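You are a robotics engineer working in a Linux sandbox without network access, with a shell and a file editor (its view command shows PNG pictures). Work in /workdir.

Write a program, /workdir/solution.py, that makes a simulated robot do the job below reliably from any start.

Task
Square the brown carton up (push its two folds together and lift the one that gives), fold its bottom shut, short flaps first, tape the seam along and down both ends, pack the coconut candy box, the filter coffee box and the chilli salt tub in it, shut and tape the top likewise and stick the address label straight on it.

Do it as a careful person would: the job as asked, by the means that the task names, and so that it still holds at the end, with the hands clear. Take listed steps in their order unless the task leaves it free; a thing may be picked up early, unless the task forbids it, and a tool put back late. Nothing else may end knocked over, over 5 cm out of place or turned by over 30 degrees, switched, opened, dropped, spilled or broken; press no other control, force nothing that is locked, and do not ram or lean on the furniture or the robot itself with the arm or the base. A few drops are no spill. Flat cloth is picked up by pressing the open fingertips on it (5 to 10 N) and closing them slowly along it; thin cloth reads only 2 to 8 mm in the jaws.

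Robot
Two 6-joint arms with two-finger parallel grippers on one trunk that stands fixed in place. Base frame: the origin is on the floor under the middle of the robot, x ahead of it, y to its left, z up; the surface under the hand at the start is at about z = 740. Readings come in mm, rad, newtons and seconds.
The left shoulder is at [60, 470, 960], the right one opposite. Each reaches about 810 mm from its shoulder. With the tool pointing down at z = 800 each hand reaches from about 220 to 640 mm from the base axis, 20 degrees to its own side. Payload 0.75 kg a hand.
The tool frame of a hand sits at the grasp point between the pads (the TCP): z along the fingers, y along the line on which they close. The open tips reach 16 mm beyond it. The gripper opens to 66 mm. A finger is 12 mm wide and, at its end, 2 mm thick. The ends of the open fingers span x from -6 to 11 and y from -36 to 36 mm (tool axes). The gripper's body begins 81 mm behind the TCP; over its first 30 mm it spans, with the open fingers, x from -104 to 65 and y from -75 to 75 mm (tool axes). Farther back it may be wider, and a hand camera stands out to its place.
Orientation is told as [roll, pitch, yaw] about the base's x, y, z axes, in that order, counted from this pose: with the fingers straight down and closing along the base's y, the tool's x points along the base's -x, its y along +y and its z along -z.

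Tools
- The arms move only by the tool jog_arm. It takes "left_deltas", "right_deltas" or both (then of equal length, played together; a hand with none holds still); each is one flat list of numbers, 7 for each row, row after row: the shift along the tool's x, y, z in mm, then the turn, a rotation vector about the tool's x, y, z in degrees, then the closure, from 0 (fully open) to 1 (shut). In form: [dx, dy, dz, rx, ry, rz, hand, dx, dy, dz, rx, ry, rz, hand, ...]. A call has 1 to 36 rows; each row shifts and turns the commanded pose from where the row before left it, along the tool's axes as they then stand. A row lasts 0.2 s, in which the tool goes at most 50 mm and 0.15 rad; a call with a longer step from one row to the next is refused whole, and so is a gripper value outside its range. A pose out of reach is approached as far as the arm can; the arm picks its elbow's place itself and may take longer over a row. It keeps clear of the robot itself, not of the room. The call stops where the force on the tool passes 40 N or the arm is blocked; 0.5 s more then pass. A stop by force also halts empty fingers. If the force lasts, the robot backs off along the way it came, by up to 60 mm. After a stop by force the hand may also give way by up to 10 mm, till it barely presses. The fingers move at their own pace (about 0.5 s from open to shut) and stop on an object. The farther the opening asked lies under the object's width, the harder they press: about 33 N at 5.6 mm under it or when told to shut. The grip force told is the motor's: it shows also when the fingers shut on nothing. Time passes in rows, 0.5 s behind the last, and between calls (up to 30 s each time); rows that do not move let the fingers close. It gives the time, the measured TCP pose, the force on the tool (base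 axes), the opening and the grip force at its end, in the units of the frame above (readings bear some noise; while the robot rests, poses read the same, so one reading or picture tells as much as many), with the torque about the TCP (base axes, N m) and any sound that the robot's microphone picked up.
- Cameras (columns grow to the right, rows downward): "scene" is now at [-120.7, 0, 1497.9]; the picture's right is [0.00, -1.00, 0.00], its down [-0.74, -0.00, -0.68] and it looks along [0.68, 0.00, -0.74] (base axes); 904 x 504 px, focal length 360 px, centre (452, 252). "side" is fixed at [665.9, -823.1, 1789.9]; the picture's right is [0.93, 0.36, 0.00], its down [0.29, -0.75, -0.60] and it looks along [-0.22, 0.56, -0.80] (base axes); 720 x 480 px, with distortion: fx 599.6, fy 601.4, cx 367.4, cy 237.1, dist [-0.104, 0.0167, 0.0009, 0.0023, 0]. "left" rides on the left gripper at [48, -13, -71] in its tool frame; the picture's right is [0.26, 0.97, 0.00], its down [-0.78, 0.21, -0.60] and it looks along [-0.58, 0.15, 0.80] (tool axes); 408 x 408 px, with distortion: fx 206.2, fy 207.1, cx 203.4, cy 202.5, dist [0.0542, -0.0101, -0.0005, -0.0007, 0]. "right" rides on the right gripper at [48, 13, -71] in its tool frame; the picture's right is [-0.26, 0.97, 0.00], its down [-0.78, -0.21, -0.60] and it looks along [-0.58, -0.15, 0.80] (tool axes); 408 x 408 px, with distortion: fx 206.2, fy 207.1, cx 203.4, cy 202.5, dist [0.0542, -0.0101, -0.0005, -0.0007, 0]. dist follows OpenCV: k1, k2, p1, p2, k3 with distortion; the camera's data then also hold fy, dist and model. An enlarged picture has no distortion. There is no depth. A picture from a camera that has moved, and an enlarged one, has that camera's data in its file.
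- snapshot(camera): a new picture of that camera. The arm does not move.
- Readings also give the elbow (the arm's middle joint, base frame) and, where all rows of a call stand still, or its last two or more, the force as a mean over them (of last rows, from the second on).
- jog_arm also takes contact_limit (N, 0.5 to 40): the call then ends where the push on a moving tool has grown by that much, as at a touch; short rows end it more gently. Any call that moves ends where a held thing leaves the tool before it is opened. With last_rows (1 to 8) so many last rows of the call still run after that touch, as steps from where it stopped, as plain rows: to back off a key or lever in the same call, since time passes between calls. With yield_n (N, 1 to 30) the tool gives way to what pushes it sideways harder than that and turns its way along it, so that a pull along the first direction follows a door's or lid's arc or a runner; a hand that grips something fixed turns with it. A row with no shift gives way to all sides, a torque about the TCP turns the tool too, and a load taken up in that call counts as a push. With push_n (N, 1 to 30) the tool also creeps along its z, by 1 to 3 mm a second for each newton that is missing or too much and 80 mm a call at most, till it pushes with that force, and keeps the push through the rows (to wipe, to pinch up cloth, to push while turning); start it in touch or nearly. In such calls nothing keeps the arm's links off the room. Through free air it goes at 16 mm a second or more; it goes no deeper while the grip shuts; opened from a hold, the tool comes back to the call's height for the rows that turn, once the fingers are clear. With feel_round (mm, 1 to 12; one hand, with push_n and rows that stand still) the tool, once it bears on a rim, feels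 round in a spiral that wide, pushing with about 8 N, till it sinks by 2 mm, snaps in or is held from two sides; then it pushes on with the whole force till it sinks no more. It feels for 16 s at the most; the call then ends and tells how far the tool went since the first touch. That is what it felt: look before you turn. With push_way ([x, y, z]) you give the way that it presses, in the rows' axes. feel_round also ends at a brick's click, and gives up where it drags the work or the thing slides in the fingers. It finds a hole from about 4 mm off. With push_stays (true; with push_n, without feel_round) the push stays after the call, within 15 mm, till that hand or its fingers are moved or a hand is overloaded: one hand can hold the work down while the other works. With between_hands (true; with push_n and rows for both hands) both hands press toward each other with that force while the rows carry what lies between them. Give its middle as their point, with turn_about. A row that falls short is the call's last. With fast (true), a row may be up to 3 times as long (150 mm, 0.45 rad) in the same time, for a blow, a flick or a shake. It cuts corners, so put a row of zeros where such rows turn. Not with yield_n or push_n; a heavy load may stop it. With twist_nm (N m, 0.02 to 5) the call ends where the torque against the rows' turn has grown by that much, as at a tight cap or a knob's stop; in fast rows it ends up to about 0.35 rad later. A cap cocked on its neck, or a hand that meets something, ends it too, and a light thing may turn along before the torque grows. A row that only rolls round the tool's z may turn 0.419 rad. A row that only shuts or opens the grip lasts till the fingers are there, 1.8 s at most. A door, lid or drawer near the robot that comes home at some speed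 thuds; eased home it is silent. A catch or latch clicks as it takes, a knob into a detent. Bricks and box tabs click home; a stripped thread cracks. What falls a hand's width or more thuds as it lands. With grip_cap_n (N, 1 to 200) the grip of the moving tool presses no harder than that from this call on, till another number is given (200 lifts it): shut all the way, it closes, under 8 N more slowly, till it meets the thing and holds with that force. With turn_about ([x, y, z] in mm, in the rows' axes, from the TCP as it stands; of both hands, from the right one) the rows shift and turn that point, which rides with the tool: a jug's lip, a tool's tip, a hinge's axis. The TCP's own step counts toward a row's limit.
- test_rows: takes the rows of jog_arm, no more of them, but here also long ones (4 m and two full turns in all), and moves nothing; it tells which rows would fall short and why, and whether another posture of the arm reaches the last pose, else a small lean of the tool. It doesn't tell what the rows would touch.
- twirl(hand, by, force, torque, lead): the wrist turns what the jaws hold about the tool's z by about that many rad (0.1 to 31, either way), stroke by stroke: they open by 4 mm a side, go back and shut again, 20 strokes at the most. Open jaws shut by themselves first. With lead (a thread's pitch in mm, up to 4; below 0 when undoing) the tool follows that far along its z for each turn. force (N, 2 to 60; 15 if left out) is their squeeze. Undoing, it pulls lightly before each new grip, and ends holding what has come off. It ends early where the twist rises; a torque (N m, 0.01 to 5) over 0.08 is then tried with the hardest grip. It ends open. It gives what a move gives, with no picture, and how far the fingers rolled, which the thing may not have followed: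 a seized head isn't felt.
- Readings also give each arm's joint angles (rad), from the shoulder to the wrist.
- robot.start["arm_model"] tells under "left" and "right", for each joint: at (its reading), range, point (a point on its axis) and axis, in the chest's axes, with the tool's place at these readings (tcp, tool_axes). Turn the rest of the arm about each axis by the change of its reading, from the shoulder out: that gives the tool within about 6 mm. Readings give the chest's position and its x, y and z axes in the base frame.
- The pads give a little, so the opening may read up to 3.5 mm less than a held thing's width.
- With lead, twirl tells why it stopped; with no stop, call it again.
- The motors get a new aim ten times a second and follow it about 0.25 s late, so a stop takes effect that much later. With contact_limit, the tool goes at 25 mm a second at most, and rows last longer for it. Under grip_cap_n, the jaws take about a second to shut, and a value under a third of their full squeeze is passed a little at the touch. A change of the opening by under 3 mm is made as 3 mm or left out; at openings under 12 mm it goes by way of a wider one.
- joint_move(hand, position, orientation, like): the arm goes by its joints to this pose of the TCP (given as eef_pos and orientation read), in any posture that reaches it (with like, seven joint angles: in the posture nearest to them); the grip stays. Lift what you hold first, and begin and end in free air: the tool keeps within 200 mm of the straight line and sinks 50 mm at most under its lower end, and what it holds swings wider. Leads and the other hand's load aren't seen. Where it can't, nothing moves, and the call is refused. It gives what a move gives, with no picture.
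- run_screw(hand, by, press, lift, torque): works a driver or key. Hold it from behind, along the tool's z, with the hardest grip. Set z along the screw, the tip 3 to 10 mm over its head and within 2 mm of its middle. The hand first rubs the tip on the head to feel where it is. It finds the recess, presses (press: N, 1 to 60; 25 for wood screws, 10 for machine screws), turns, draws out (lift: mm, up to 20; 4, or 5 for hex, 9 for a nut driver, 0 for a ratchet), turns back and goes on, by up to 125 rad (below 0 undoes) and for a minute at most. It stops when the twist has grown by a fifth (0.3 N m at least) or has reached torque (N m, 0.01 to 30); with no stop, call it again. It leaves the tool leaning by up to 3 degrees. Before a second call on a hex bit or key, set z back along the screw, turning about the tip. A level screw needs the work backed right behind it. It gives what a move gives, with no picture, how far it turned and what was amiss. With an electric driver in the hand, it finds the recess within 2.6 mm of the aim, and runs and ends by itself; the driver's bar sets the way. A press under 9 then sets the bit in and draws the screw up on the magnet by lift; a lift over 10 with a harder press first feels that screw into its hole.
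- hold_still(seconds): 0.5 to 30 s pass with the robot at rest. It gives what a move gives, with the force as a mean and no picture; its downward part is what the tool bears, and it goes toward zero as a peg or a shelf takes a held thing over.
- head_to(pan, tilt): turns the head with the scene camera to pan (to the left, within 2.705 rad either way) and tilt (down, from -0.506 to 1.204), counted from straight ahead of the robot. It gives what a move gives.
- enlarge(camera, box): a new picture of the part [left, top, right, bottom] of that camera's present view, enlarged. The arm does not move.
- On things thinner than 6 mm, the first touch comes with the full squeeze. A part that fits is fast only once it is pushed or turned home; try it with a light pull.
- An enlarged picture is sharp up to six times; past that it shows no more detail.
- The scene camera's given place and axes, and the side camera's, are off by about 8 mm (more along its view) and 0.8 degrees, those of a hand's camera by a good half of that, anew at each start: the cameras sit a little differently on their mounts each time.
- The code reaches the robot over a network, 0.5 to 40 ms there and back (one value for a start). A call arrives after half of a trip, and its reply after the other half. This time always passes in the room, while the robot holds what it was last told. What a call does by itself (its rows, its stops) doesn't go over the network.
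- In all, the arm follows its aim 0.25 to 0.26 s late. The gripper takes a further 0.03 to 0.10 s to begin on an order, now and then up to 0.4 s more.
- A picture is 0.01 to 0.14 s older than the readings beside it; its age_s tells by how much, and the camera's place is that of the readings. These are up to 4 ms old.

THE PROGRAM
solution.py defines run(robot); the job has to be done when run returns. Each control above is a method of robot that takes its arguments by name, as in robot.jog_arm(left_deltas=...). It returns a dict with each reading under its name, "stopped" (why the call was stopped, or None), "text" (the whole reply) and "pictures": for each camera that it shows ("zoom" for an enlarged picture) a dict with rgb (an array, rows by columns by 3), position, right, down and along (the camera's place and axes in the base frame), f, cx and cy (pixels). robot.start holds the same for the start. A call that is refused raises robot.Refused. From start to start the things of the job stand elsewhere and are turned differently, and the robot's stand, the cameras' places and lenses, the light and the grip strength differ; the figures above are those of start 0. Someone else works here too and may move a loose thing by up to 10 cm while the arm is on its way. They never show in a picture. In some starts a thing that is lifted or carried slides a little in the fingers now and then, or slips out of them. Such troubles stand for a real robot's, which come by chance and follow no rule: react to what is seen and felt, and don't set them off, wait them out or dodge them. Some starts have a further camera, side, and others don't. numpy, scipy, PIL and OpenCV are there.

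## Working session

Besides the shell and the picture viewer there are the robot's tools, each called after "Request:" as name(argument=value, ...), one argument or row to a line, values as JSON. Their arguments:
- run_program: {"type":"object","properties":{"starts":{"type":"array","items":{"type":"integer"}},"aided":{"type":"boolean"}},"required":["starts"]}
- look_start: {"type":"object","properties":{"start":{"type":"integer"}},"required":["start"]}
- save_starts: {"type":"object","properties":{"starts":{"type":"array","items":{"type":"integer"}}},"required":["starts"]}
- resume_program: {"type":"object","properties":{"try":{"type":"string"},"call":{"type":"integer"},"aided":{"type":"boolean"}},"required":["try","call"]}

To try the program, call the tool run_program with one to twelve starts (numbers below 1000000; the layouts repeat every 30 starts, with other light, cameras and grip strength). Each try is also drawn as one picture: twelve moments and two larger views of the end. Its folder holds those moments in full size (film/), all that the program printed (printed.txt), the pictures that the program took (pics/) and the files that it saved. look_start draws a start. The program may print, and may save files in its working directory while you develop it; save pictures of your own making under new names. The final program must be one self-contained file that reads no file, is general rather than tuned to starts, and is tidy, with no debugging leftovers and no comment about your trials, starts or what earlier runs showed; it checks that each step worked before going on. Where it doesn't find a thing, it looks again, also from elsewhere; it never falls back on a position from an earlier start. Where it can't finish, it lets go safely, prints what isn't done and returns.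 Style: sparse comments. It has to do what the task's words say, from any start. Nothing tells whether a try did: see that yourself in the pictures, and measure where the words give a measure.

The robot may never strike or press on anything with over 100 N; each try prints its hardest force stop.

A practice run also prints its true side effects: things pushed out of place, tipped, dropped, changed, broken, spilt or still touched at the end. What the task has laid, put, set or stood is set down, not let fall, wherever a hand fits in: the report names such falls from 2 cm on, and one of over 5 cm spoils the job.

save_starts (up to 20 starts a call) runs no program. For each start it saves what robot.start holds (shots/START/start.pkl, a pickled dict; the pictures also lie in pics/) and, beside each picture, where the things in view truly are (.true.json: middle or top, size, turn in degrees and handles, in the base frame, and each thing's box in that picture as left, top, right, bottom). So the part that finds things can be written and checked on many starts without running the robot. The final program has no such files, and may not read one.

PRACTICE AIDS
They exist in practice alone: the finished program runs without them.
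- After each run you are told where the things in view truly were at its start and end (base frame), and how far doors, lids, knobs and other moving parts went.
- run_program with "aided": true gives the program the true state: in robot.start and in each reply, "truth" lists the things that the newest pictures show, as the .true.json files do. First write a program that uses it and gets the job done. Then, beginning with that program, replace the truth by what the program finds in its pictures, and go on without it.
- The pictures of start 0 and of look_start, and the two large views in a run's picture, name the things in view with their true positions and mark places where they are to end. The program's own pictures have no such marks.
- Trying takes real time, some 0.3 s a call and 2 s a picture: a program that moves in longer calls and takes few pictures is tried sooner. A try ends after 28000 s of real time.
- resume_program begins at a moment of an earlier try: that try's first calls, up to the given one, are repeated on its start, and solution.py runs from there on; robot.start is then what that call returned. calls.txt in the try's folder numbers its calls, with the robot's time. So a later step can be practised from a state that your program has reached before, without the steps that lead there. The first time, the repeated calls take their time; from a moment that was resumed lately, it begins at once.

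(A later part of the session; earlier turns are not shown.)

```bash
cd /workdir && cat src/c_vision.py
```

```text
# ---------------------------------------------------------------- shapes

TABLE, WORK_Y = 740, -220
HALF_LENGTH, HALF_WIDTH, BOARD, FLAP = 110, 80, 3, 80
LONG_HINGE, SHORT_HINGE = 51, 47
STRAIGHT, SHUT = (0, 0, 0, 0), (90, 90, 90, 90)

GUN_HEIGHT = 769
GRIP, ROLLER = vec(-85, -17, 0), vec(140, -50, 0)
GUN_HANDLE = cuboid((-153, -23), (-28, -6), (-16, 16))
GUN_ROLL = cylinder(35, 9, 54, (-24, 24))
GUN_DISC = cylinder(35, 9, 33, (24,))
GUN_RESTS = (np.eye(3), GUN_HEIGHT, 0), (Rx(180), 766, 0), (Ry(-21) @ Rx(-90), 789, 0), (Ry(48) @ Rx(-90), 827, .16)

LABEL_HEIGHT = 815
LABEL = cuboid((-57, 57), (-38, 38), (0,))

Good = namedtuple('Good', 'name colour length width height axis')
CANDY = Good('coconut candy box', 'green', 110, 50, 34, None)
COFFEE = Good('filter coffee box', 'red', 90, 52, 40, None)
TUB = Good('chilli salt tub', 'card', 54, 54, 46, 'z')
GOODS = CANDY, COFFEE, TUB

HAND_BODY = np.vstack([cuboid((-37, 20), range(-75, 76, 30), (-75, -97)), cuboid((-100, -70), (-22, 22), (-94,)),
                       cuboid((-113, 60), (-22, 22), (-117,)), cuboid((60,), (0,), (-75,)), cuboid((-35, 35), (-35, 35), (-140, -200))])
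FINGER_SECTIONS = (0, 6, 2, 16), (-4, 9, 7, 6), (-8, 12, 12, -4), (-17, 20, 22, -27), (-27, 27, 26, -50)


class Pose(namedtuple('Pose', 'P R')):
    def at(self, x, y, z):
        return self.P + self.R @ vec(x, y, z)

    def place(self, points):
        return self.P + points @ self.R.T

    @property
    def yaw(self):
        return heading(self.R[:, 1]) - 90


def on_its_side(good):
    return good._replace(width=good.height, height=good.width, axis=good.axis and 'y')


def good_shape(good):
    x, y, z = (vec(-.5, .5) * size for size in good[2:5])
    if good.axis == 'z':
        return cylinder(0, 0, x[1], z)
    return cylinder(0, 0, x[1], y) @ Rx(90) if good.axis else cuboid(x, y, z)


def carton_shape(corner, upper, lower):
    """The panels of the carton: y along its length, z along the tube; flaps in the order far, left, near, right."""
    across = vec(sin(corner), -cos(corner), 0) * HALF_WIDTH
    corners = [across - Y * HALF_LENGTH, across + Y * HALF_LENGTH, Y * HALF_LENGTH - across, -Y * HALF_LENGTH - across]
    panels = []
    for i, hinge in enumerate((LONG_HINGE, SHORT_HINGE) * 2):
        a, b = corners[i], corners[(i + 1) % 4]
        along = unit(b - a)
        out = vec(along[1], -along[0], 0)
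        edge = np.array([a - along * 2, b + along * 2])
        panels.append(np.vstack([edge + Z * z + out * t for z in (hinge, -hinge) for t in (0, BOARD)]))
        edge = np.array([a + along * 2, b - along * 2])
        for up, fold in ((Z, upper[i]), (-Z, lower[i])):
            way, face = up * cos(fold) - out * sin(fold), out * cos(fold) + up * sin(fold)
            panels.append(np.vstack([edge + up * hinge + way * r + face * t for r in (0, FLAP) for t in (0, BOARD)]))
    return np.array(panels)


def lying_shape(x, y, yaw, corner, tilt=0):
    """The carton on its side, by the middle of the wall that it lies on; tilt lifts it about its left fold."""
    R = Rz(yaw) @ Rx(-tilt)
    fold = vec(x, y, TABLE + BOARD) + Rz(yaw) @ Y * HALF_LENGTH
    centre = fold + R @ vec(0, -HALF_LENGTH - HALF_WIDTH * cos(corner), HALF_WIDTH * sin(corner))
    return Pose(centre, R @ Ry(-90)).place(carton_shape(corner, STRAIGHT, STRAIGHT))


def hand_points(way):
    fingers = [cuboid((back, front), vec(-1, 1) * (way.gap / 2 + thick), (z,)) for back, front, thick, z in FINGER_SECTIONS]
    return Pose(way.P - way.R @ TIP, way.R).place(np.vstack([*fingers, HAND_BODY]))


def clearance(points, blocks):
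    """How near the points come to the blocks (pose, half sizes)."""
    beyond = [np.abs((points - pose.P) @ pose.R) - half for pose, half in blocks]
    return min((np.linalg.norm(np.maximum(d, 0), axis=1) + np.minimum(d.max(1), 0)).min() for d in beyond)


def finger_shape(side, gap, length=1., margin=0.):
    tip = cuboid((-margin, 6 + margin), (-margin, 1 + margin), (16 + margin,))
    root = cuboid((-9 - margin, 14 + margin), (-margin, 9.5 + margin), (-8,))
    return (np.vstack([tip, tip + (root - tip) * length]) + Y * gap / 2) * vec(1, side, 1)


# ---------------------------------------------------------------- vision

def find_table_colour(rgb):
    """The table is the bluest thing in view."""
    logs = np.log(cv2.GaussianBlur(rgb.astype(np.float32), (0, 0), 1.5) + 4).reshape(-1, 3)
    logs = logs[logs[:, 2] > np.percentile(logs[:, 2], 80) - .6]
    blue = logs[:, 2] - logs[:, 0]
    return np.median(logs[blue > np.percentile(blue, 97) - .15], 0)


class Sight:
    """A picture with its camera; colours are judged against the blue of the table."""

    def __init__(self, picture, error, table_colour=None):
        self.rgb, self.picture = picture['rgb'], picture
        self.focal, self.centre = picture['f'], vec(picture['cx'], picture['cy'])
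        self.table_colour, self.classes = table_colour, None
        self.correct(error)

    def correct(self, error):
        axes = np.array([self.picture[k] for k in ('right', 'down', 'along')], float)
        self.origin, self.axes = vec(*self.picture['position']) + error[:3] @ axes, rot(error[3:]) @ axes

    def project(self, P):
        d = (P - self.origin) @ self.axes.T
        return self.centre + self.focal * d[..., :2] / d[..., 2:]

    def scale(self, P):
        return self.focal / ((P - self.origin) @ self.axes[2])

    def ground(self, u, z):
        ray = np.concatenate([(u - self.centre) / self.focal, np.ones_like(u[..., :1])], -1) @ self.axes
        return self.origin + ray * (z - self.origin[2]) / ray[..., 2:]

    def colour(self, *names):
        if self.classes is None:
            logs = np.log(cv2.GaussianBlur(self.rgb.astype(np.float32), (0, 0), .8) + 4)
            r, light, b = np.moveaxis(logs - self.table_colour, -1, 0)
            r, b = r - light, b - light
            red = (r > .55) & (b > np.interp(r, (.55, .72, 1.4), (-.42, -.7, -1.04)))
            white = (self.rgb.min(2) > 235) | (light > .25) & (b - r < -.28) & (r > .08) & (r < .4) & (b > -.36)
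            card = ~red & ((r > .36) & (b < np.where(light > -.5, -.45, -.64)) | (light > .15) & (r > .15) & (b < -.36))
            self.classes = {'table': ~white & (b - r > -.28) & (b > -.25) & (r > -.2), 'green': (r < .02) & (b < -.42),
                            'red': red, 'white': white, 'card': card, 'orange': card & (r > .74) & (b < -.95),
                            'warm': r + b / 2 > .3}
        return np.any([self.classes[name] for name in names], 0)

    def tint(self, points):
        """The median hue about these points, whatever the light's strength."""
        u = self.project(points).astype(np.float32)[None]
        logs = np.log(cv2.remap(self.rgb, u[..., 0], u[..., 1], cv2.INTER_LINEAR)[0] + 4.)
        return np.median(logs[:, ::2] - logs[:, 1:2], 0)

    def blobs(self, mask, z, least):
        """Patches of at least that many mm2 at height z, largest first: (area, points on that plane)."""
        mask = cv2.morphologyEx(mask.astype(np.uint8), cv2.MORPH_OPEN, np.ones((3, 3)))
        found = []
        for contour in cv2.findContours(mask, cv2.RETR_EXTERNAL, cv2.CHAIN_APPROX_NONE)[0]:
            points = self.ground(contour[:, 0].astype(float), z)
            area = cv2.contourArea(points[:, :2].astype(np.float32))
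            if area > least:
                found.append((area, points))
        return sorted(found, key=lambda blob: -blob[0])

    def draw(self, parts, size=None, corner=0, zoom=1):
        """The silhouette of convex parts, in the picture or in a window of it."""
        mask = np.zeros(size or self.rgb.shape[:2], np.uint8)
        for part in parts:
            u = (self.project(part) - corner) * zoom
            cv2.fillConvexPoly(mask, cv2.convexHull((u * 16).astype(np.int32)), 1, cv2.LINE_8, 4)
        return mask.astype(np.float32)

    def share(self, parts, *names):
        """Which part of the silhouette has one of these colours."""
        mask = self.draw(parts)
        return float((mask * self.colour(*names)).sum() / max(mask.sum(), 1))

    def explained(self, parts, name):
        """Which part of the patches of that colour that it overlaps the silhouette covers."""
        mask = cv2.dilate(self.draw(parts), np.ones((7, 7))) > 0
        patches = cv2.connectedComponents(cv2.erode(self.colour(name).astype(np.uint8), np.ones((5, 5))))[1]
        return float(mask[np.isin(patches, patches[mask]) & (patches > 0)].sum()) / max(np.isin(patches, patches[mask & (patches > 0)]).sum(), 1)

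    def fit(self, layers, starts, steps, rounds=5, doubt=None):
        """Find the parameters for which the silhouettes cover most of their own colours and least of others.

        layers: (parameters -> convex parts, own colours, other colours). doubt: how far the parameters may
        lie from the start. Gives the parameters and how well they fit, 1 at best.
        """
        u = self.project(np.vstack([part for shape, _, _ in layers for s in starts for part in shape(*s)]))
        margin = 20 + .15 * np.ptp(u, axis=0).max()
        corner, end = (np.clip(bound, 0, self.rgb.shape[1::-1]) for bound in (u.min(0) - margin, u.max(0) + margin))
        extent = np.maximum(end - corner, 20)
        zoom = 360 / math.sqrt(extent.prod())
        size = tuple(int(n) for n in extent * zoom)
        weights = [cv2.warpAffine(self.colour(*own).astype(np.float32) - self.colour(*other),
                                  np.c_[np.eye(2), -corner] * zoom, size).ravel() for _, own, other in layers]

        def masks(x):
            return [self.draw(shape(*x), size[::-1], corner, zoom).ravel() for shape, _, _ in layers]

        def gain(x, start):
            total = sum(m @ w for m, w in zip(masks(x), weights))
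            return total if doubt is None else total - 20 * (((x - start) / doubt) ** 2).sum()

        def climb(x, start, steps, rounds):
            best, moves = gain(x, start), list(np.diag(steps))
            for _ in range(rounds):
                for _ in range(12):
                    origin = x
                    for move in moves + [None]:
                        move = x - origin if move is None else move
                        for sign in (1, -1):
                            while move.any() and (value := gain(x + sign * move, start)) > best:
                                x, best = x + sign * move, value
                    if x is origin:
                        break
                moves = [move / 2 for move in moves]
            return best, x, start

        steps = vec(*steps)
        rough = sorted((climb(vec(*s), vec(*s), steps, 1) for s in starts), key=lambda o: -o[0])
        x = max((climb(x, start, steps / 2, rounds - 1) for _, x, start in rough[:3]), key=lambda o: o[0])[1]
        right, known, area = np.sum([(m @ w, m @ np.abs(w), m.sum()) for m, w in zip(masks(x), weights)], 0)
        return x, float(right / max(known, .3 * area, 1))

    def fingertips(self, way, reach):
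        """Where the two fingertips of a hand at about `way` show: (side, pixel) for those seen clearly."""
        hand = Pose(way.P - way.R @ TIP, way.R)
        bright = cv2.GaussianBlur(self.rgb, (0, 0), 1).max(2).astype(np.float32)
        levels = vec(.5, .62, .74, .86) * min(np.percentile(bright, 70), 170)
        scale = self.scale(way.P)
        n, span = int(36 * scale), int(reach * scale)
        scores, expected = [], []
        for side in (1, -1):
            u = self.project(hand.at(TIP[0], side * way.gap / 2, TIP[2]))
            finger, halo, longer = (self.draw([hand.place(finger_shape(side, way.gap, *size))], (2 * n + 1,) * 2, u - n)
                                    for size in ((1, 0), (.9, 3.5), (1.8, 0)))
            halo *= 1 - longer
            patch = cv2.getRectSubPix(bright, (2 * (n + span) + 1,) * 2, tuple(u))
            darks = [1 / (1 + np.exp((patch - float(level)) / 6)) for level in levels]
            scores.append(np.max([cv2.matchTemplate(dark, finger / finger.sum() - halo / halo.sum(), cv2.TM_CCORR) for dark in darks], 0))
            expected.append(u)
        slack = np.ones((int(8 * scale) | 1,) * 2, np.uint8)
        near = np.zeros_like(scores[0])
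        near[cv2.minMaxLoc(sum(cv2.dilate(s, slack) for s in scores))[3][::-1]] = 1
        peaks = [cv2.minMaxLoc(s * cv2.dilate(near, slack)) for s in scores]
        return [(side, u + peak[3] - span) for side, u, peak in zip((1, -1), expected, peaks) if peak[1] > .78]


def middle(points):
    return vec(*cv2.minAreaRect(points[:, :2].astype(np.float32))[0])


def find_lying(sight, guess, free):
    """The carton on its side: x, y, yaw, corner angle, tilt; `free` says which of them are sought."""
    def filled(x):
        full = vec(*guess[0])
        full[free] = x
        full[3] = np.clip(full[3], 0, 137)
        return full

    def shape(*x):
        return lying_shape(*filled(x))

    x, quality = sight.fit([(shape, ['card'], ['table'])], [vec(*g)[free] for g in guess], vec(8, 8, 4, 6, 3)[free],
                           doubt=vec(30, 30, 4, 90, 90)[free])
    print(f'q{quality:.2f} e{sight.explained(shape(*x), "card"):.2f}', end=' ')  # DEV
    if quality < .9 or sight.explained(shape(*x), 'card') < .8:
        raise Failed('the carton is not seen lying on the table')
    return filled(x)


def find_flat(sight):
    for _, points in sight.blobs(sight.colour('card'), TABLE + 9, 40000):
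        x, y = middle(points)
        guess = [(*(vec(x, y, 0) + Rz(yaw) @ Y * HALF_WIDTH)[:2], yaw, 2, 0) for yaw in (-50, -25, 0, 25, 50)]
        return find_lying(sight, guess, [0, 1, 2])[:3]
    raise Failed('the flat carton is not seen')


def fit_good(sight, good, starts, floor, others):
    def pose(x, y, yaw):
        return Pose(vec(x, y, floor + good.height / 2), Rz(yaw))

    layer = lambda *x: [pose(*x).place(good_shape(good))], [good.colour], others
    x, quality = sight.fit([layer], starts, (4, 4, 8 * (good.axis != 'z')))
    return pose(*x), quality


def find_good(sight, good, ignored):
    """The good as it stands or lies, and its pose."""
    hidden = cv2.dilate(sight.draw(ignored), np.ones((11, 11))) > 0
    mask = cv2.morphologyEx((sight.colour(good.colour) & ~hidden).astype(np.uint8), cv2.MORPH_CLOSE, np.ones((5, 5)))
    options = []
    for area, outline in sight.blobs(mask, TABLE + good.height / 2, .4 * good.length * good.width):
        if area > 3 * good.length * good.width or good.axis and sight.share([outline], 'orange') < .03:
            continue
        patch = sight.draw([outline])
        for form, bonus in ((good, 0), (on_its_side(good), -.1)):
            starts = [(*middle(outline), yaw) for yaw in range(0, 180, 180 if form.axis == 'z' else 30)]
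            pose, quality = fit_good(sight, form, starts, TABLE, ['table'])
            drawn = sight.draw([pose.place(good_shape(form))])
            common = (patch * drawn).sum()
            options.append((quality * common / patch.sum() * (common / drawn.sum()) ** .4 + bonus, form, pose))
    quality, form, pose = max(options, key=lambda o: o[0], default=(0, None, None))
    print('good', good.colour, vec(*[o[0] for o in options]).round(2), end=' ')  # DEV
    if quality < .72:
        raise Failed(f'the {good.name} is not seen')
    return form, pose


def find_gun(sight, known=None):
    def pose(x, y, yaw):
        return Pose(vec(x, y, GUN_HEIGHT) - Rz(yaw) @ vec(35, 9, 0), Rz(yaw))

    def layer(part, own, others):
        return lambda *x: [pose(*x).place(part)], own, others

    layers = [layer(GUN_HANDLE, ['red'], ['table']), layer(GUN_ROLL, ['card', 'red'], ['table']), layer(GUN_DISC, ['red'], ['card'])]
    guesses = [[(*middle(outline), yaw) for yaw in range(-60, 91, 15)]
               for area, outline in sight.blobs(sight.colour('red'), GUN_HEIGHT + 24, 1500)
               if area < 5000 and sight.share([cylinder(*middle(outline), 52, (GUN_HEIGHT + 24,))], 'card') > .3]
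    for starts in guesses + ([[(*known.at(35, 9, 0)[:2], known.yaw)]] if known else []):
        x, quality = sight.fit(layers, starts, (6, 6, 4))
        if quality > .85 and sight.share(layers[0][0](*x), 'red') > .25 and sight.share(layers[1][0](*x), 'card') > .2:
            return pose(*x)
    raise Failed('the tape gun is not seen')


def find_fallen_gun(sight, known):
    """The gun on its plate, upside down, or on edge with its handle down or up."""
    grip = GUN_HANDLE.mean(0)
    table = sight.draw([outline for _, outline in sight.blobs(sight.colour('table'), TABLE, 20000)[:1]]) > 0

    def fitted(rest, height, handicap, outline):
        def pose(x, y, yaw):
            R = Rz(yaw) @ rest
            return Pose(vec(x, y, height) - R @ grip * vec(1, 1, 0), R)

        def disc(*x):
            gun = pose(*x)
            return [gun.place(GUN_DISC * vec(1, 1, np.sign((sight.origin - gun.P) @ gun.R[:, 2])))]

        handle, roll = ((lambda *x, part=part: [pose(*x).place(part)]) for part in (GUN_HANDLE, GUN_ROLL))
        centre = middle(sight.ground(sight.project(outline), height + (rest @ grip)[2]))
        layers = [(handle, ['red'], ['table', 'card']), (roll, ['card', 'red'], ['table']), (disc, ['red'], ['card'])]
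        x, quality = sight.fit(layers, [(*centre, yaw) for yaw in range(0, 360, 30)], (6, 6, 6), 4)
        patch, drawn = sight.draw([outline]), sight.draw(handle(*x)) * table
        overlap = (patch * drawn).sum() / np.maximum(patch, drawn).sum()
        return (sight.share(roll(*x), 'card') > .15) * (quality + overlap) / 2 - handicap, pose(*x)

    options = [fitted(*rest, outline) for area, outline in sight.blobs(sight.colour('red') & table, GUN_HEIGHT, 2000)
               if area < 12000 and middle(outline)[1] < -120 for rest in GUN_RESTS]
    print('fallen', vec(*[o[0] for o in options]).round(2))  # DEV
    quality, gun = max(options, key=lambda o: o[0], default=(0, None))
    return gun if quality > .62 else find_gun(sight, known)


def find_label(sight, z, wanted):
    mask = cv2.morphologyEx(sight.colour('white').astype(np.uint8), cv2.MORPH_CLOSE, np.ones((7, 7)))
    for area, outline in sight.blobs(mask, z, 5000):
        centre, size, angle = cv2.minAreaRect(outline[:, :2].astype(np.float32))
        if abs(max(size) - 114) < 14 and abs(min(size) - 76) < 10 and wanted(vec(*centre)):
            return Pose(vec(*centre, z), Rz(wrap(angle + 90 * (size[1] > size[0]), 180)))
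    raise Failed('the label is not seen')


def find_table_edge(sight):
    """The x of the table's near edge where the carton is worked on; the blue rim below it shows 20 mm nearer."""
    xs, ys = np.mgrid[150:450:2., -620:350:10.]
    u = sight.project(np.dstack([xs, ys, np.full_like(xs, TABLE)])).astype(np.float32)
    blue = cv2.remap(sight.colour('table').astype(np.uint8), u[..., 0], u[..., 1], cv2.INTER_NEAREST)
    solid = cv2.erode(blue, np.ones((5, 1), np.uint8))
    seen = solid.any(0)
    if seen.sum() < 20:
        raise Failed('the table is not seen')
    lines = [xs[solid.argmax(0), 0][seen] - slope * (ys[0, seen] - WORK_Y) for slope in np.linspace(-.2, .2, 41)]
    edges = max(lines, key=lambda e: (np.abs(e - np.percentile(e, 25)) < 4).sum())
    return float(np.percentile(edges, 25)) + 16
```

```bash
cd /workdir && cat src/a_geom.py src/d_start.py
```

```text
"""Erects a carton, tapes its bottom, packs three goods, tapes its top and labels it.

Lengths are in mm, forces in N, angles in degrees except for joints.
"""
import math
import re
from collections import namedtuple
from contextlib import contextmanager, suppress

import cv2
import numpy as np
from scipy.optimize import least_squares
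from scipy.spatial.transform import Rotation


class Failed(Exception):
    """A step did not work."""


# ---------------------------------------------------------------- geometry

X, Y, Z = np.eye(3)
ZERO = np.zeros(3)
DEG = math.pi / 180
DOWN = np.diag([-1., 1., -1.])


def vec(*a):
    return np.array(a, float)


def norm(v):
    return float(np.linalg.norm(v))


def unit(v):
    return v / norm(v)


def sin(a):
    return math.sin(a * DEG)


def cos(a):
    return math.cos(a * DEG)


def heading(v):
    return math.atan2(v[1], v[0]) / DEG


def wrap(a, period=360):
    return (a + period / 2) % period - period / 2


def rot(v):
    return cv2.Rodrigues(np.asarray(v, float).reshape(3, 1))[0]


def rotvec(R):
    return Rotation.from_matrix(R).as_rotvec()


def Rx(a):
    return rot(X * a * DEG)


def Ry(a):
    return rot(Y * a * DEG)


def Rz(a):
    return rot(Z * a * DEG)


def frame(z, x):
    z = unit(z)
    x = unit(x - z * (x @ z))
    return np.column_stack([x, np.cross(z, x), z])


def aimed(azimuth, dip):
    """Tool axes with the fingers pointing that way and closing on a level line."""
    return Rz(azimuth) @ Ry(dip - 90) @ DOWN


def cuboid(xs, ys, zs):
    return np.array([(x, y, z) for x in xs for y in ys for z in zs], float)


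def cylinder(x, y, radius, zs):
    return np.array([(x + radius * cos(a), y + radius * sin(a), z) for a in range(0, 360, 15) for z in zs])


# ---------------------------------------------------------------- arm model

SHOULDER = {'left': vec(60, 470, 960), 'right': vec(60, -470, 960)}
JOINT_SIGN = {'left': vec(-1, 1, 1, -1, 1, -1), 'right': np.ones(6)}
LOW = vec(-3.054, -1.815, .4, -3.054, -1.832, -3.054)
HIGH = vec(3.054, 1.221, 3.106, 3.054, 2.199, 3.054)
STIFFNESS = vec(80, 250, 220, 50, 60, 22)
UPPER, FOREARM, HAND = vec(59.55, 0, 300), 300, 200
PARKED = vec(0, -.35, 1.6)
TIP = vec(3, 0, 16)
OPEN = 66


def chain(side, q):
    """TCP, tool axes, elbow and wrist."""
    R = rot(Z * q[0]) @ rot(Y * q[1])
    elbow = SHOULDER[side] + R @ UPPER
    R = R @ rot(Y * q[2])
    wrist = elbow + R[:, 2] * FOREARM
    R = R @ rot(Z * q[3]) @ rot(Y * q[4]) @ rot(Z * q[5])
    return wrist + R[:, 2] * HAND, R, elbow, wrist


def postures(side, p, R):
    """Joints for both ways of bending the wrist; none if out of reach."""
    w = p - R[:, 2] * HAND - SHOULDER[side]
    upper, crook = norm(UPPER), math.atan2(UPPER[0], UPPER[2])
    c = (w @ w - upper ** 2 - FOREARM ** 2) / (2 * FOREARM * upper)
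    if abs(c) > 1:
        return []
    bend = math.acos(c)
    q0, q2 = math.atan2(w[1], w[0]), bend + crook
    q1 = math.atan2(math.hypot(w[0], w[1]), w[2]) - math.atan2(FOREARM * math.sin(bend), upper + FOREARM * c) - crook
    M = (rot(Z * q0) @ rot(Y * (q1 + q2))).T @ R
    q4 = math.acos(np.clip(M[2, 2], -1, 1))
    return [vec(q0, q1, q2, math.atan2(s * M[1, 2], s * M[0, 2]), s * q4, math.atan2(s * M[2, 1], -s * M[2, 0]))
            for s in (1, -1)]


def nearest_posture(side, p, R, q):
    options = [q + wrap(o - q, 2 * math.pi) for o in postures(side, p, R)]
    return min(options, key=lambda o: np.abs(o - q).sum(), default=None)


def torques(side, q, point, force):
    """Joint torques (N m) of a force that acts at a point of the tool."""
    p, R, elbow, wrist = chain(side, q)
    A = rot(Z * q[0])
    B = A @ rot(Y * (q[1] + q[2]))
    axes = np.array([Z, A[:, 1], A[:, 1], B[:, 2], (B @ rot(Z * q[3]))[:, 1], R[:, 2]])
    pivots = np.array([SHOULDER[side]] * 2 + [elbow] + [wrist] * 3)
    return np.cross(axes, p + R @ point - pivots) @ force / 1000


def lag(side, q, sense):
    """How far gravity and friction keep the soft joints from their aim."""
    wrist, hand = (torques(side, q, -Z * back, -Z) for back in (HAND, HAND / 2))
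    upper = .6 * (chain(side, q)[2] - SHOULDER[side]) @ rot(Z * q[0])[:, 0] / 1000 + .5 * wrist[1] + hand[1]
    sag = vec(0, 21.4 * upper, 28.6 * (.3 * wrist[2] + hand[2]), 83.7 * hand[3], 39.3 * hand[4], 0)
    return (sag - sense * vec(4.7, .8 + 14.3 * abs(upper), 8.3, 3.7, 2.3, 6.1)) / 1000


# ---------------------------------------------------------------- finding the bearings

HEAD = -.06, .87
SHOWING = [(0, .4, 2.8, -.8, -1.5, -.8), (.1, -.2, 2.4, -1.7, -1.3, -.1), (-.1, .5, 1.9, -1.9, -1.5, -.2),
           (.7, .8, 1.3, -1.9, -1.2, .2), (1, .9, 1.1, -1.3, -1, -.1), (1, .7, 1.6, -.7, -.8, .2),
           (1, .9, .8, 1.2, 1, -1.8), (.4, .1, 1.8, .6, 1.6, -1.8)]
EXPECTED_ERROR = np.r_[6, 6, 9, .01, .01, .01, np.tile(np.r_[vec(1.4, .6, .6, 3.5, .9, 3.5) * DEG, 3, 3, 3], 2)]
RESTING = vec(0, 1.2, 0)


def assume(rig, x):
    rig.camera_error, rig.left.zero, rig.left.mount, rig.right.zero, rig.right.mount = np.split(
        x * EXPECTED_ERROR, (6, 12, 15, 21))


def adjust(job):
    """Solve for the camera's mounting and the arms' errors, from the fingertips seen and the table touched."""
    rig = job.rig

    def misses(x):
        assume(rig, x)
        out = []
        for side, motors, gap, picture, finger, pixel in job.sightings:
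            arm, sight = getattr(rig, side), Sight(picture, rig.camera_error)
            way = arm.way_at(motors + arm.zero)
            out += list((sight.project(way.P + way.R[:, 1] * finger * gap / 2) - pixel) / sight.scale(way.P))
        for side, motors in job.touches:
            arm = getattr(rig, side)
            way = arm.way_at(motors + arm.zero)
            out += [way.P[2] - 3 * abs(way.R[2, 0]) - TABLE] * 3
        return np.r_[out, x * .7]

    plans = [arm.plan - arm.zero for arm in rig.arms]
    for loss in ('soft_l1', 'cauchy'):
        job.errors = least_squares(misses, job.errors, loss=loss, f_scale=3, max_nfev=12).x
    spread = np.median(np.abs(misses(job.errors)[:-len(job.errors)]))
    for arm, plan in zip(rig.arms, plans):
        arm.plan = plan + arm.zero
        arm.goal = arm.way_at(arm.plan)
    rig.wide.correct(rig.camera_error)
    print('cal', len(job.sightings), spread.round(2), rig.camera_error[:3].round(1), *[f'{(a.zero / DEG).round(1)} {a.mount.round(1)}' for a in rig.arms]) if job.touches else 0  # DEV
    return spread


def calibrate(job):
    """Show the fingertips to the scene camera in several postures."""
    rig = job.rig
    rig.park()
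    rig.face(*HEAD)
    rig.table_colour = find_table_colour(rig.wide.rgb)
    shots = []
    for arm in rig.arms:
        poses = np.array(SHOWING) * JOINT_SIGN[arm.side]
        arm.jump(np.r_[PARKED, poses[0, 3:]])
        for q in poses:
            arm.jump(q)
            shots.append((arm, arm.motors, arm.gap, rig.look(arm.now.P, 280)))
        arm.park()
        arm.jump(np.r_[PARKED, RESTING])
    for reach in (70, 20, 6):
        job.sightings = []
        for arm, motors, gap, sight in shots:
            sight.correct(rig.camera_error)
            job.sightings += [(arm.side, motors, gap, dict(sight.picture, rgb=None), *tip)
                              for tip in sight.fingertips(arm.way_at(motors + arm.zero).opened(gap), reach)]
        spread = adjust(job) if job.sightings else 9
    if spread > 2 or min(sum(s[0] == arm.side for s in job.sightings) for arm in rig.arms) < 7:
        raise Failed('the fingertips are not seen clearly')


def touch_table(job):
    """Lower both hands until they rest on the table, and correct the arms' heights by that."""
    rig = job.rig
    heights = {arm: [arm.now.P[2]] for arm in rig.arms}
    for _ in range(14):
        rig.play({arm: [arm.goal.moved(-Z * 2.5)] for arm in heights})
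        for arm, zs in list(heights.items()):
            zs.append(arm.now.P[2])
            if len(zs) > 3 and zs[-4] - zs[-1] < 2.2:
                job.touches += [(arm.side, arm.motors)] * bool(zs[-1] < TABLE + 8.5)
                print('touch', arm.side, vec(*zs).round(1), 'aim', arm.goal.P[2].round(1), end='; ')  # DEV
                del heights[arm]
        if not heights:
            return adjust(job)
    raise Failed('the table is not felt')


def search(rig, find, near=None, height=260):
    """Look for a thing about the place where it should be, then everywhere, then with the arms and the head moved."""
    if near is not None:
        try:
            return find(rig.look(near, height))
        except Failed:
            pass
    try:
        return find(rig.look(vec(430, -80, TABLE), 760))
    except Failed:
        pass
    for pan in (.3, -.4):
        rig.face(pan, HEAD[1])
        try:
            return find(rig.look(vec(430, 700 * pan, TABLE), 760))
        except Failed as failure:
            reason = failure
        finally:
            rig.face(*HEAD)
    raise reason


class Job:
    """What is known of the things, and how often the present step has been tried."""

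    def __init__(self, rig):
        self.rig, self.left, self.right = rig, rig.left, rig.right
        self.edge = self.work = self.lying = self.box = self.label = None
        self.gun = self.gun_home = self.gun_left = self.carried = None
        self.goods, self.packed, self.sightings, self.touches = {}, [], [], []
        self.errors = np.zeros(len(EXPECTED_ERROR))
        self.folded, self.taped, self.tries = False, False, 0


def obstacles(job, but=None):
    """Blocks to keep clear of: goods, the label and its feeder, the tape gun and the standing carton."""
    gun, label = job.gun_home, job.label
    blocks = [(pose, vec(*good[2:5]) / 2) for good, pose in job.goods.items() if good != but]
    blocks += [(label, vec(58, 39, 4)), (Pose(label.at(26, 0, -35), label.R), vec(61, 62, 38)),
               (Pose(gun.at(0, -25, 0), gun.R), vec(155, 22, 18))]
    blocks += [(Pose(gun.at(35, 9, 0), Rz(a)), vec(54, 22, 26)) for a in (0, 45, 90, 135)]
    return blocks + [(job.box, vec(88, 118, 135))] * bool(job.box)


def see_flat(job):
    x, y, yaw = search(job.rig, find_flat)
    job.lying = vec(x, y, yaw, 2, 0)
    return Pose(vec(x, y, TABLE), Rz(yaw))


def see_label(job):
    near = job.label and job.label.P
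    job.label = search(job.rig, lambda sight: find_label(sight, LABEL_HEIGHT, lambda p: p[1] > -50), near)
    return job.label


def see_goods(job):
    """Look for the goods that are not packed yet."""
    carton = job.box.place(carton_shape(90, STRAIGHT, SHUT)) if job.box else lying_shape(*job.lying)
    ignored = [*carton, job.gun_home.place(np.vstack([GUN_HANDLE, GUN_ROLL]))]
    known = {good.name: pose.P for good, pose in job.goods.items()}
    job.goods = dict(search(job.rig, lambda sight: find_good(sight, good, ignored), known.get(good.name))
                     for good in GOODS if all(good.name != other.name for other in job.packed))


def survey(job):
    rig = job.rig
    calibrate(job)
    job.edge = search(rig, find_table_edge)
    job.work = vec(np.clip(job.edge + 90, 365, 410), WORK_Y, TABLE)
    job.gun_home = job.gun_left = search(rig, find_gun)
    see_flat(job)
    see_label(job)
    see_goods(job)
    compare(job); print('edge', job.edge)  # DEV
```

```bash
cd /workdir && cat dev/falltest.py dev/drop.py dev/drop2.py dev/hometest.py dev/tail.py; diff -r keep/src_092 src | head -150
```

```text
exec(open('dev/off.py').read().replace("l if not l.endswith('# DEV') else ''","l if not l.endswith('# DEV') or 'fallen' in l else ''"))
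for d in sorted(sum([glob.glob(f'runs/{p}_*') for p in sys.argv[1:]],[])):
    seen=set()
    for f in sorted(glob.glob(d+'/fallen*.pkl'),key=lambda f:int(f.split('fallen')[1][:-4])):
        pic,err,tc,P,R=pickle.load(open(f,'rb')); k=tuple((P/8).round())
        if k in seen: continue
        seen.add(k); s=Sight(pic,err,tc); T=Pose(P,R)
        try: g=find_fallen_gun(s,None); r=((g.at(*GRIP)-T.at(*GRIP)).round(),(g.at(35,9,0)-T.at(35,9,0)).round(),round(norm(rotvec(g.R@R.T))/DEG))
        except Failed: r=None
        print('    ',f[5:],P[2],R[2].round(1),r)


def true_rest(job):
    g = truth(job).get('red tape gun')
    if not g: return None
    C, H = vec(*g['centre']), vec(*g['handles'][0]); best = []
    for R0, *_ in GUN_RESTS:
        R1 = Rz(g['yaw']) @ R0
        def res(w):
            R = rot(w) @ R1
            return np.r_[(R @ vec(-93.2, -17, 0) - (H - C)) / .5, (math.acos(np.clip(R[2, 2], -1, 1)) / DEG - g['tilt']) / .4, wrap(heading(R[:, 0]) - g['yaw']) / .4, w / .3]
        s = least_squares(res, np.ones(3) * .01); best.append((s.cost, rot(s.x) @ R1))
    return Pose(C, min(best, key=lambda o: o[0])[1])
_see_gun = see_gun
def see_gun(job, expected):
    if job.gun_left: return _see_gun(job, expected)
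    try: gun = _see_gun(job, expected)
    except Failed: gun = None
    T = true_rest(job); n = job.rig.n
    s = job.rig.look(T.P, 460); pickle.dump((s.picture, job.rig.camera_error, job.rig.table_colour, T.P, T.R), open(f'fallen{n}.pkl', 'wb'))
    print('TRUE', n, T.P, 'yaw', round(heading(T.R[:, 0])), 'up', T.R[2].round(2), 'seen', gun and ((gun.at(*GRIP) - T.at(*GRIP)).round(), round(norm(rotvec(gun.R @ T.R.T)) / DEG)))
    return gun if gun and norm(gun.P - T.P) < 20 and norm(rotvec(gun.R @ T.R.T)) < .5 else T
def run(robot):
    job = Job(Rig(robot)); begin(job); survey(job)
    job.box = Pose(vec(*job.work[:2], UPRIGHT), np.eye(3))
    rng = np.random.default_rng(int(job.gun_home.P[0] * 100))
    for k in range(DROPS):
        try:
            take_gun(job)
            right = job.right
            if k % 2: right.go(rolling(job, -240, rng.uniform(40, 110), rng.uniform(20, 45), 40), turn=.1)
            else: right.go(Way(right.goal.P + vec(rng.uniform(0, 80), 0, rng.uniform(0, 70)), Rz(rng.uniform(-40, 10)) @ right.goal.R))
            print('DROP', k, right.now.P.round())
            right.grip(50); job.gun = None; job.rig.wait(2)
            right.withdraw()
            if k % 3 == 2:
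                for _ in range(2):
                    try: return_gun(job)
                    except Failed as e: print('Trouble', e); trouble(job, e); let_go(job)
        except Failed as e:
            print('Trouble', e); trouble(job, e); let_go(job)
DROPS = 9

def see_gun(job, expected):
    if job.gun_left: return _see_gun(job, expected)
    try: gun, err = _see_gun(job, expected), None
    except Failed as e: gun, err = None, e
    TRUTH.pop('red tape gun', None); job.rig.look(expected.P, 500); r = job.rig.call('enlarge', camera='scene', box=[452, 200, 752, 400])
    T = true_rest(job); n = job.rig.n
    if T:
        s = job.rig.look(T.P, 460); pickle.dump((s.picture, job.rig.camera_error, job.rig.table_colour, T.P, T.R), open(f'fallen{n}.pkl', 'wb'))
        print('TRUE', n, T.P, 'yaw', round(heading(T.R[:, 0])), 'up', T.R[2].round(2), 'seen', gun and ((gun.at(*GRIP) - T.at(*GRIP)).round(), round(norm(rotvec(gun.R @ T.R.T)) / DEG)))
    else: print('TRUE', n, 'none', gun and gun.P); shot(job, f'none{n}', expected.P, 700, False)
    if err: raise err
    return gun
COUNT = [None]
_row = Arm.row
def row(arm, way):
    r = _row(arm, way)
    if arm.side == 'right' and arm.held and COUNT[0] is not None:
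        COUNT[0] -= 1
        if COUNT[0] == 0: print('DROP at', way.P.round())
        if -5 < COUNT[0] <= 0: r[6] = .45
    return r
Arm.row = row
def run(robot):
    job = Job(Rig(robot)); begin(job)
    for step in STEPS[:4]:
        if not attempt(job, *step): return
    job.rig.withdraw()
    rng = np.random.default_rng(int(job.gun_home.P[0] * 1000))
    for k in range(8):
        COUNT[0] = int(rng.integers(14, 85))
        try:
            take_gun(job); job.right.go(rolling(job, -ON_END - 120, DOWN_END + 30, 30), turn=.14); put_gun_back(job)
        except Failed as e:
            COUNT[0] = None; print('Trouble', e); let_go(job)
        COUNT[0] = None
        for job.tries in range(3):
            try: return_gun(job); break
            except Failed as e: print('Trouble', e); trouble(job, e); let_go(job)
        job.tries = 0
        print('RESULT', k, bool(job.gun_left))
        if not job.gun_left: return
exec(open('dev/off.py').read())
runs=[d.split('/')[-1] for p in sys.argv[1:] for d in sorted(glob.glob(f'runs/{p}_*'))]
_fg=find_gun
for run in runs:
    sts=rigstate(run); h=sts[-1][0]['gun_home']; home=Pose(*h[1:]); st=sts[-1][1]; out=[]
    for f in sorted(glob.glob(f'runs/{run}/pics/*_zoom.json'),key=lambda f:int(f.split('/')[-1].split('_')[0]))[40:]:
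        pic=json.load(open(f))
        if pic['position'][2]<1400: continue
        pic['rgb']=np.zeros((2,2,3)); s=Sight(pic,st['camera_error'],st['table_colour']); im=Image.open(f[:-4]+'png')
        if norm(s.project(home.P)-vec(*im.size)/2)>25: continue
        pic['rgb']=np.array(im.convert('RGB')); s=Sight(pic,st['camera_error'],st['table_colour'])
        def find_gun(*a): out.append('fb'); return _fg(*a)
        try: g=find_fallen_gun(s,home); out.append((round(norm(g.at(*GRIP)-home.at(*GRIP))),round(norm(rotvec(g.R@home.R.T))/DEG)))
        except Failed: out.append(None)
        if len(out)>=4: break
    print(run,out,flush=True)


# ================================================================ DEV
import pickle, glob, time, traceback
from PIL import Image
np.set_printoptions(linewidth=200, formatter={'float': lambda v: f'{v:.4g}' if abs(v) > .005 else '0'})
TRUTH = {}
LAST = 99
TRIES = 3
_call = Rig.call
def _counted(self, tool, **k):
    self.n = getattr(self, 'n', 0) + 1
    r = _call(self, tool, **k)
    self.t = r.get('time', getattr(self, 't', 0))
    for t in r.get('truth') or []: TRUTH[t['name'].replace('brown carton ', '')] = t
    if r.get('stopped'): print('STOP', self.n, r['stopped'][:130])
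    if 'as far as the arm can' in r.get('text', ''): print('SHORT', self.n, r['text'].split('as far as the arm can')[1][:100])
    for l in r.get('text', '').split('\n'):
        if 'heard' in l.lower(): self.heard = getattr(self, 'heard', []) + [l[7:70]]
    for h in SHOULDER:
        if h + '_wrist_force' in r: getattr(self, h).F = vec(*r[h + '_wrist_force'])
    return r
Rig.call = _counted
def truth(job):
    if 'truth' in job.rig.robot.start: job.rig.call('snapshot', camera='scene')
    return TRUTH
def truth_lying(job):
    T = truth(job)
    if 'brown carton' not in T: return ''
    c = T['brown carton']; return f"| true {c['centre']} {c['yaw'] + 90} tilt {c['tilt']} wall {T['left wall']['now']}"
def truth_box(job):
    T = truth(job)
    if not {'brown carton', 'left wall', 'right wall'} <= set(T): return ''
    c = T['brown carton']; P = (vec(*T['left wall']['centre']) + vec(*T['right wall']['centre'])) / 2
    f = lambda e: [round(T.get(f'{n} {e} flap', {'now': -99})['now']) for n in ('back', 'left', 'front', 'right')]
    return f"| true {P.round()} {wrap(c['yaw'] + 90, 180)} tilt {c['tilt']} wall {T['left wall']['now']} bot {f('bottom')} top {f('top')}"
def lags(job):
    h = getattr(job.rig, 'heard', []); job.rig.heard = []
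    return ' '.join(f"{a.side[0]} {(a.now.P - a.goal.P).round()} F{a.F.round()} w{a.gap:.0f}" for a in job.rig.arms) + (f' {h}' if h else '')
def compare(job):
    T = truth(job); out = []
    for n, p in [(g.name, p) for g, p in job.goods.items()] + [('red tape gun', job.gun_home), ('address label', job.label)]:
        if n in T: out.append(f"{n.split()[1]} {(p.P - T[n]['centre'])[:2].round(1)} {wrap(heading(p.R[:, 0]) - T[n]['yaw'], 90):.1f}")
    print('errors', *out, 'work', job.work)
def shot(job, name, P=None, size=420, side=True):
    P = vec(380, -220, 840) if P is None else P
    Image.fromarray(job.rig.look(P, size).rgb).save(name + 'c.png')
    c = SIDE.get('c')
    if c and side:
        s = Sight(dict(c, rgb=None), np.zeros(6)); u = s.project(P); h = vec(1.5, 1) * size * s.scale(P) / 2
        box = np.r_[np.maximum(u - h, 0), np.minimum(u + h, (720, 480))]
        Image.fromarray(job.rig.call('enlarge', camera='side', box=[int(v) for v in box])['pictures']['zoom']['rgb']).save(name + 'i.png')
SIDE = {}
def plain(v):
    if isinstance(v, Pose): return ('@pose', v.P, v.R)
    if isinstance(v, Way): return ('@way', *v)
    if isinstance(v, Good): return ('@good', *v)
    if isinstance(v, Sight): return ('@sight', dict(v.picture, rgb=v.rgb[..., :0]))
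    if isinstance(v, list): return [plain(x) for x in v]
    if isinstance(v, dict): return {plain(k): plain(x) for k, x in v.items()}
    return v
def unplain(v):
    if isinstance(v, tuple) and v and isinstance(v[0], str):
        if v[0] == '@pose': return Pose(*v[1:])
        if v[0] == '@way': return Way(*v[1:])
        if v[0] == '@good': return Good(*v[1:])
        if v[0] == '@sight': return Sight(v[1], np.zeros(6))
    if isinstance(v, list): return [unplain(x) for x in v]
    if isinstance(v, dict): return {unplain(k): unplain(x) for k, x in v.items()}
    return v
def objs(job): return job, job.rig, job.left, job.right
def mark(job, name):
    job.rig.wait(.5)
    st = [plain({k: v for k, v in o.__dict__.items() if k not in ('rig', 'robot', 'left', 'right', 'arms')}) for o in objs(job)]
    with open('state2.pkl', 'ab') as f: pickle.dump((job.rig.t, np.r_[job.left.motors, job.right.motors], st, TRUTH, SIDE), f)
    print('MARK', name, job.rig.n, 't', round(job.rig.t))
def restore(job):
    import os
    t = job.rig.robot.start['time']; key = np.r_[job.left.motors, job.right.motors]; found = []
    for fn in sorted(glob.glob('../*_' + os.getcwd().split('_')[-1] + '/state2.pkl'), reverse=True)[:12]:
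        with open(fn, 'rb') as f:
            while True:
                try: t1, k1, st, T, S = pickle.load(f)
                except EOFError: break
                found.append((abs(t1 - t) / (300 + t * 2) + np.abs(k1 - key).max(), fn, t1, st, T, S))
    d, fn, t1, st, T, S = min(found, key=lambda o: o[0])
    print('RESTORED', fn, round(d, 3), t1, t)
    if d > .12: raise SystemExit('NOT RESTORED')
    for o, d in zip(objs(job), st): o.__dict__.update({k: v for k, v in unplain(d).items() if k not in ('motors', 'told', 'gap', 'n')})
    job.packed = job.packed or []; TRUTH.update(T); SIDE.update(S); job.rig.wide.correct(job.rig.camera_error)
    job.rig.n = [s['n'] for s in st if 'n' in s][0]
def begin(job):
    robot = job.rig.robot; job.done = 0
    if robot.start['time'] > 0: restore(job)
    elif 'side' in robot.start['pictures']: SIDE['c'] = dict(robot.start['pictures']['side'], rgb=None)
def trouble(job, e):
    print('  FAILED call', job.rig.n, 't', round(job.rig.t), lags(job), truth_box(job), [f'{l.name}:{l.lineno}' for l in traceback.extract_tb(e.__traceback__)[2:5]]); shot(job, f'fail{job.rig.n}')
import builtins
def print(*a, **k):
    with open('log.txt', 'a') as f: builtins.print(*a, **k, file=f)
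    if a and str(a[0]).startswith(('Trouble', 'Not done', 'The carton is', 'While')): builtins.print(*a, **k)
IN_LINE_ = frame(-X, Z)
def truth_gun(job):
    T = truth(job)
    if 'red tape gun' not in T: return None
    g = T['red tape gun']; C = vec(*g['centre']); H = vec(*g['handles'][0]); R1 = job.right.now.R @ IN_LINE_ if C[2] > 800 else Rz(g['yaw'])
    def res(w):
        R = rot(w) @ R1; hx = math.hypot(R[0, 0], R[1, 0])
        return np.r_[(R @ vec(-93.2, -17, 0) - (H - C)) / .5, (math.acos(np.clip(R[2, 2], -1, 1)) / DEG - g['tilt']) / .4, hx * wrap(heading(R[:, 0]) - g['yaw']) / .4, w / .3]
    return Pose(C, rot(least_squares(res, np.ones(3) * .01).x) @ R1)
def gun_rel(job):
    G = truth_gun(job)
    if G is None: return ''
    w = job.right.now; p = w.P - w.R @ job.right.point
    return f'| true roller in tool {(w.R.T @ (G.at(140, -50, 0) - p)).round(1)} turn {(rotvec(w.R.T @ G.R @ IN_LINE_.T) / DEG).round(1)}'
def roller(job):
    G = truth_gun(job); T = TRUTH
    if G is None: return lags(job)
    c = T['brown carton']; R = Rz(wrap(c['yaw'] + 90, 180)); P = (vec(*T['left wall']['centre']) + vec(*T['right wall']['centre'])) / 2
    h = getattr(job.rig, 'heard', []); job.rig.heard = []; M = R.T @ G.R
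    return f"{(R.T @ (G.at(140, -50, 0) - P)).round()} psi {math.atan2(M[1, 0], -M[2, 0]) / DEG:.0f} tilt {M[0, 0] / DEG:.0f} F{job.right.F.round()} box {(P - job.box.P).round()} {h or ''}"
def truth_good(job, good, pose):
    T = truth(job)
    if good.name not in T: return ''
    g = T[good.name]
    return f"| good {(pose.R.T @ (vec(*g['centre']) - pose.P)).round()} yaw {wrap(g['yaw'] - pose.yaw, 180):.0f} tilt {g.get('tilt')}"
def truth_label(job, pose):
    g = truth(job).get('address label')
    return g and f"| label {(pose.R.T @ (vec(*g['centre']) - pose.P)).round()} yaw {wrap(g['yaw'] + 90 - pose.yaw, 180):.0f} tilt {g.get('tilt')}"
_arm_init = Arm.__init__
def _init(self, rig, side, reply):
    _arm_init(self, rig, side, reply if side in reply['pictures'] else dict(reply, pictures={side: {'rgb': np.random.randint(0, 255, (9, 9, 3))}}))
Arm.__init__ = _init
def trace(job, what):
    r = job.right; b = job.box
    print(what, 'aim', ((r.goal.P - b.P) @ b.R).round(), 'lag', ((r.now.P - r.goal.P) @ b.R).round(), f'w{r.gap:.0f}', 'true', roller(job))
diff -r keep/src_092/c_vision.py src/c_vision.py
15c15
< GUN_RESTS = (np.eye(3), GUN_HEIGHT), (Rx(180), 766), (Ry(-21) @ Rx(-90), 789), (Ry(56) @ Rx(-90), 827)
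---
> GUN_RESTS = (np.eye(3), GUN_HEIGHT, 0), (Rx(180), 766, 0), (Ry(-21) @ Rx(-90), 789, 0), (Ry(48) @ Rx(-90), 827, .16)
24c24
< GOODS = CANDY, TUB, COFFEE
---
> GOODS = CANDY, COFFEE, TUB
327c327
< def find_fallen_gun(sight):
---
> def find_fallen_gun(sight, known):
329a330
>     table = sight.draw([outline for _, outline in sight.blobs(sight.colour('table'), TABLE, 20000)[:1]]) > 0
331c332
<     def fitted(rest, height, outline):
---
>     def fitted(rest, height, handicap, outline):
344c345
<         patch, drawn = sight.draw([outline]), sight.draw(handle(*x))
---
>         patch, drawn = sight.draw([outline]), sight.draw(handle(*x)) * table
346c347
<         return (sight.share(roll(*x), 'card') > .15) * (quality + overlap) / 2, pose(*x)
---
>         return (sight.share(roll(*x), 'card') > .15) * (quality + overlap) / 2 - handicap, pose(*x)
348,349c349,350
<     options = [fitted(*rest, outline) for area, outline in sight.blobs(sight.colour('red'), GUN_HEIGHT, 2000)
<                if area < 9000 and middle(outline)[1] < -120 for rest in GUN_RESTS]
---
>     options = [fitted(*rest, outline) for area, outline in sight.blobs(sight.colour('red') & table, GUN_HEIGHT, 2000)
>                if area < 12000 and middle(outline)[1] < -120 for rest in GUN_RESTS]
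352,354c353
<     if quality < .62:
<         raise Failed('the tape gun is not seen')
<     return gun
---
>     return gun if quality > .62 else find_gun(sight, known)
diff -r keep/src_092/g_tape.py src/g_tape.py
38,40c38,39
<     if job.gun_left:
<         return search(job.rig, lambda sight: find_gun(sight, expected), expected.P)
<     return search(job.rig, find_fallen_gun, expected.P, 460)
---
>     find, height = (find_gun, 260) if job.gun_left else (find_fallen_gun, 460)
>     return search(job.rig, lambda sight: find(sight, expected), expected.P, height)
49,50c48,49
<     """Push the gun off its edge, towards its plate."""
<     right, top = job.right, gun.at(35, 9, 24) + Z * 30
---
>     """Press on top of the roll and draw it towards the plate, until the gun falls off its edge."""
>     right, top = job.right, gun.at(35, 9, -4) + Z * 54
52c51,52
<     path = [Way(top - gun.R[:, 2] * by + Z * up, R, 0) for by, up in ((-35, 100), (-35, 0), (60, 8), (60, 100))]
---
>     path = [Way(top - gun.R[:, 2] * by + Z * up, R, 0, -Z * force)
>             for by, up, force in ((0, 90, 0), (0, 20, 0), (0, 0, 0), (0, 0, 6), (45, 0, 6), (90, -17, 3), (90, 90, 0))]
54c54
<     right.go(*path[1:], step=14)
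---
>     right.go(*path[1:], step=12)
55a56,65
>     gun = see_gun(job, gun)
>     if abs(gun.R[2, 2]) < .5:
>         raise Failed('the tape gun stays on its edge')
>     return gun
> 
> 
> def reaches_left_end(job):
>     """Whether the gun is tilted far enough in the fingers for that."""
>     ways = [rolling(job, ON_END + 12, DOWN_END, 3), rolling(job, ON_END - 10, LID + 6, 8)]
>     return job.right.best_posture([way.moved(-way.R @ job.gun.at(*ROLLER)) for way in ways])[0] > .27
64,65c74
<         tip_gun_over(job, gun)
<         gun = see_gun(job, gun)
---
>         gun = tip_gun_over(job, gun)
99c108
<     lean = -see_held_gun(job) + 17
---
>     lean = 17 - see_held_gun(job)
103c112
<         if see_held_gun(job) > 9:
---
>         if see_held_gun(job) > 9 and reaches_left_end(job):
```

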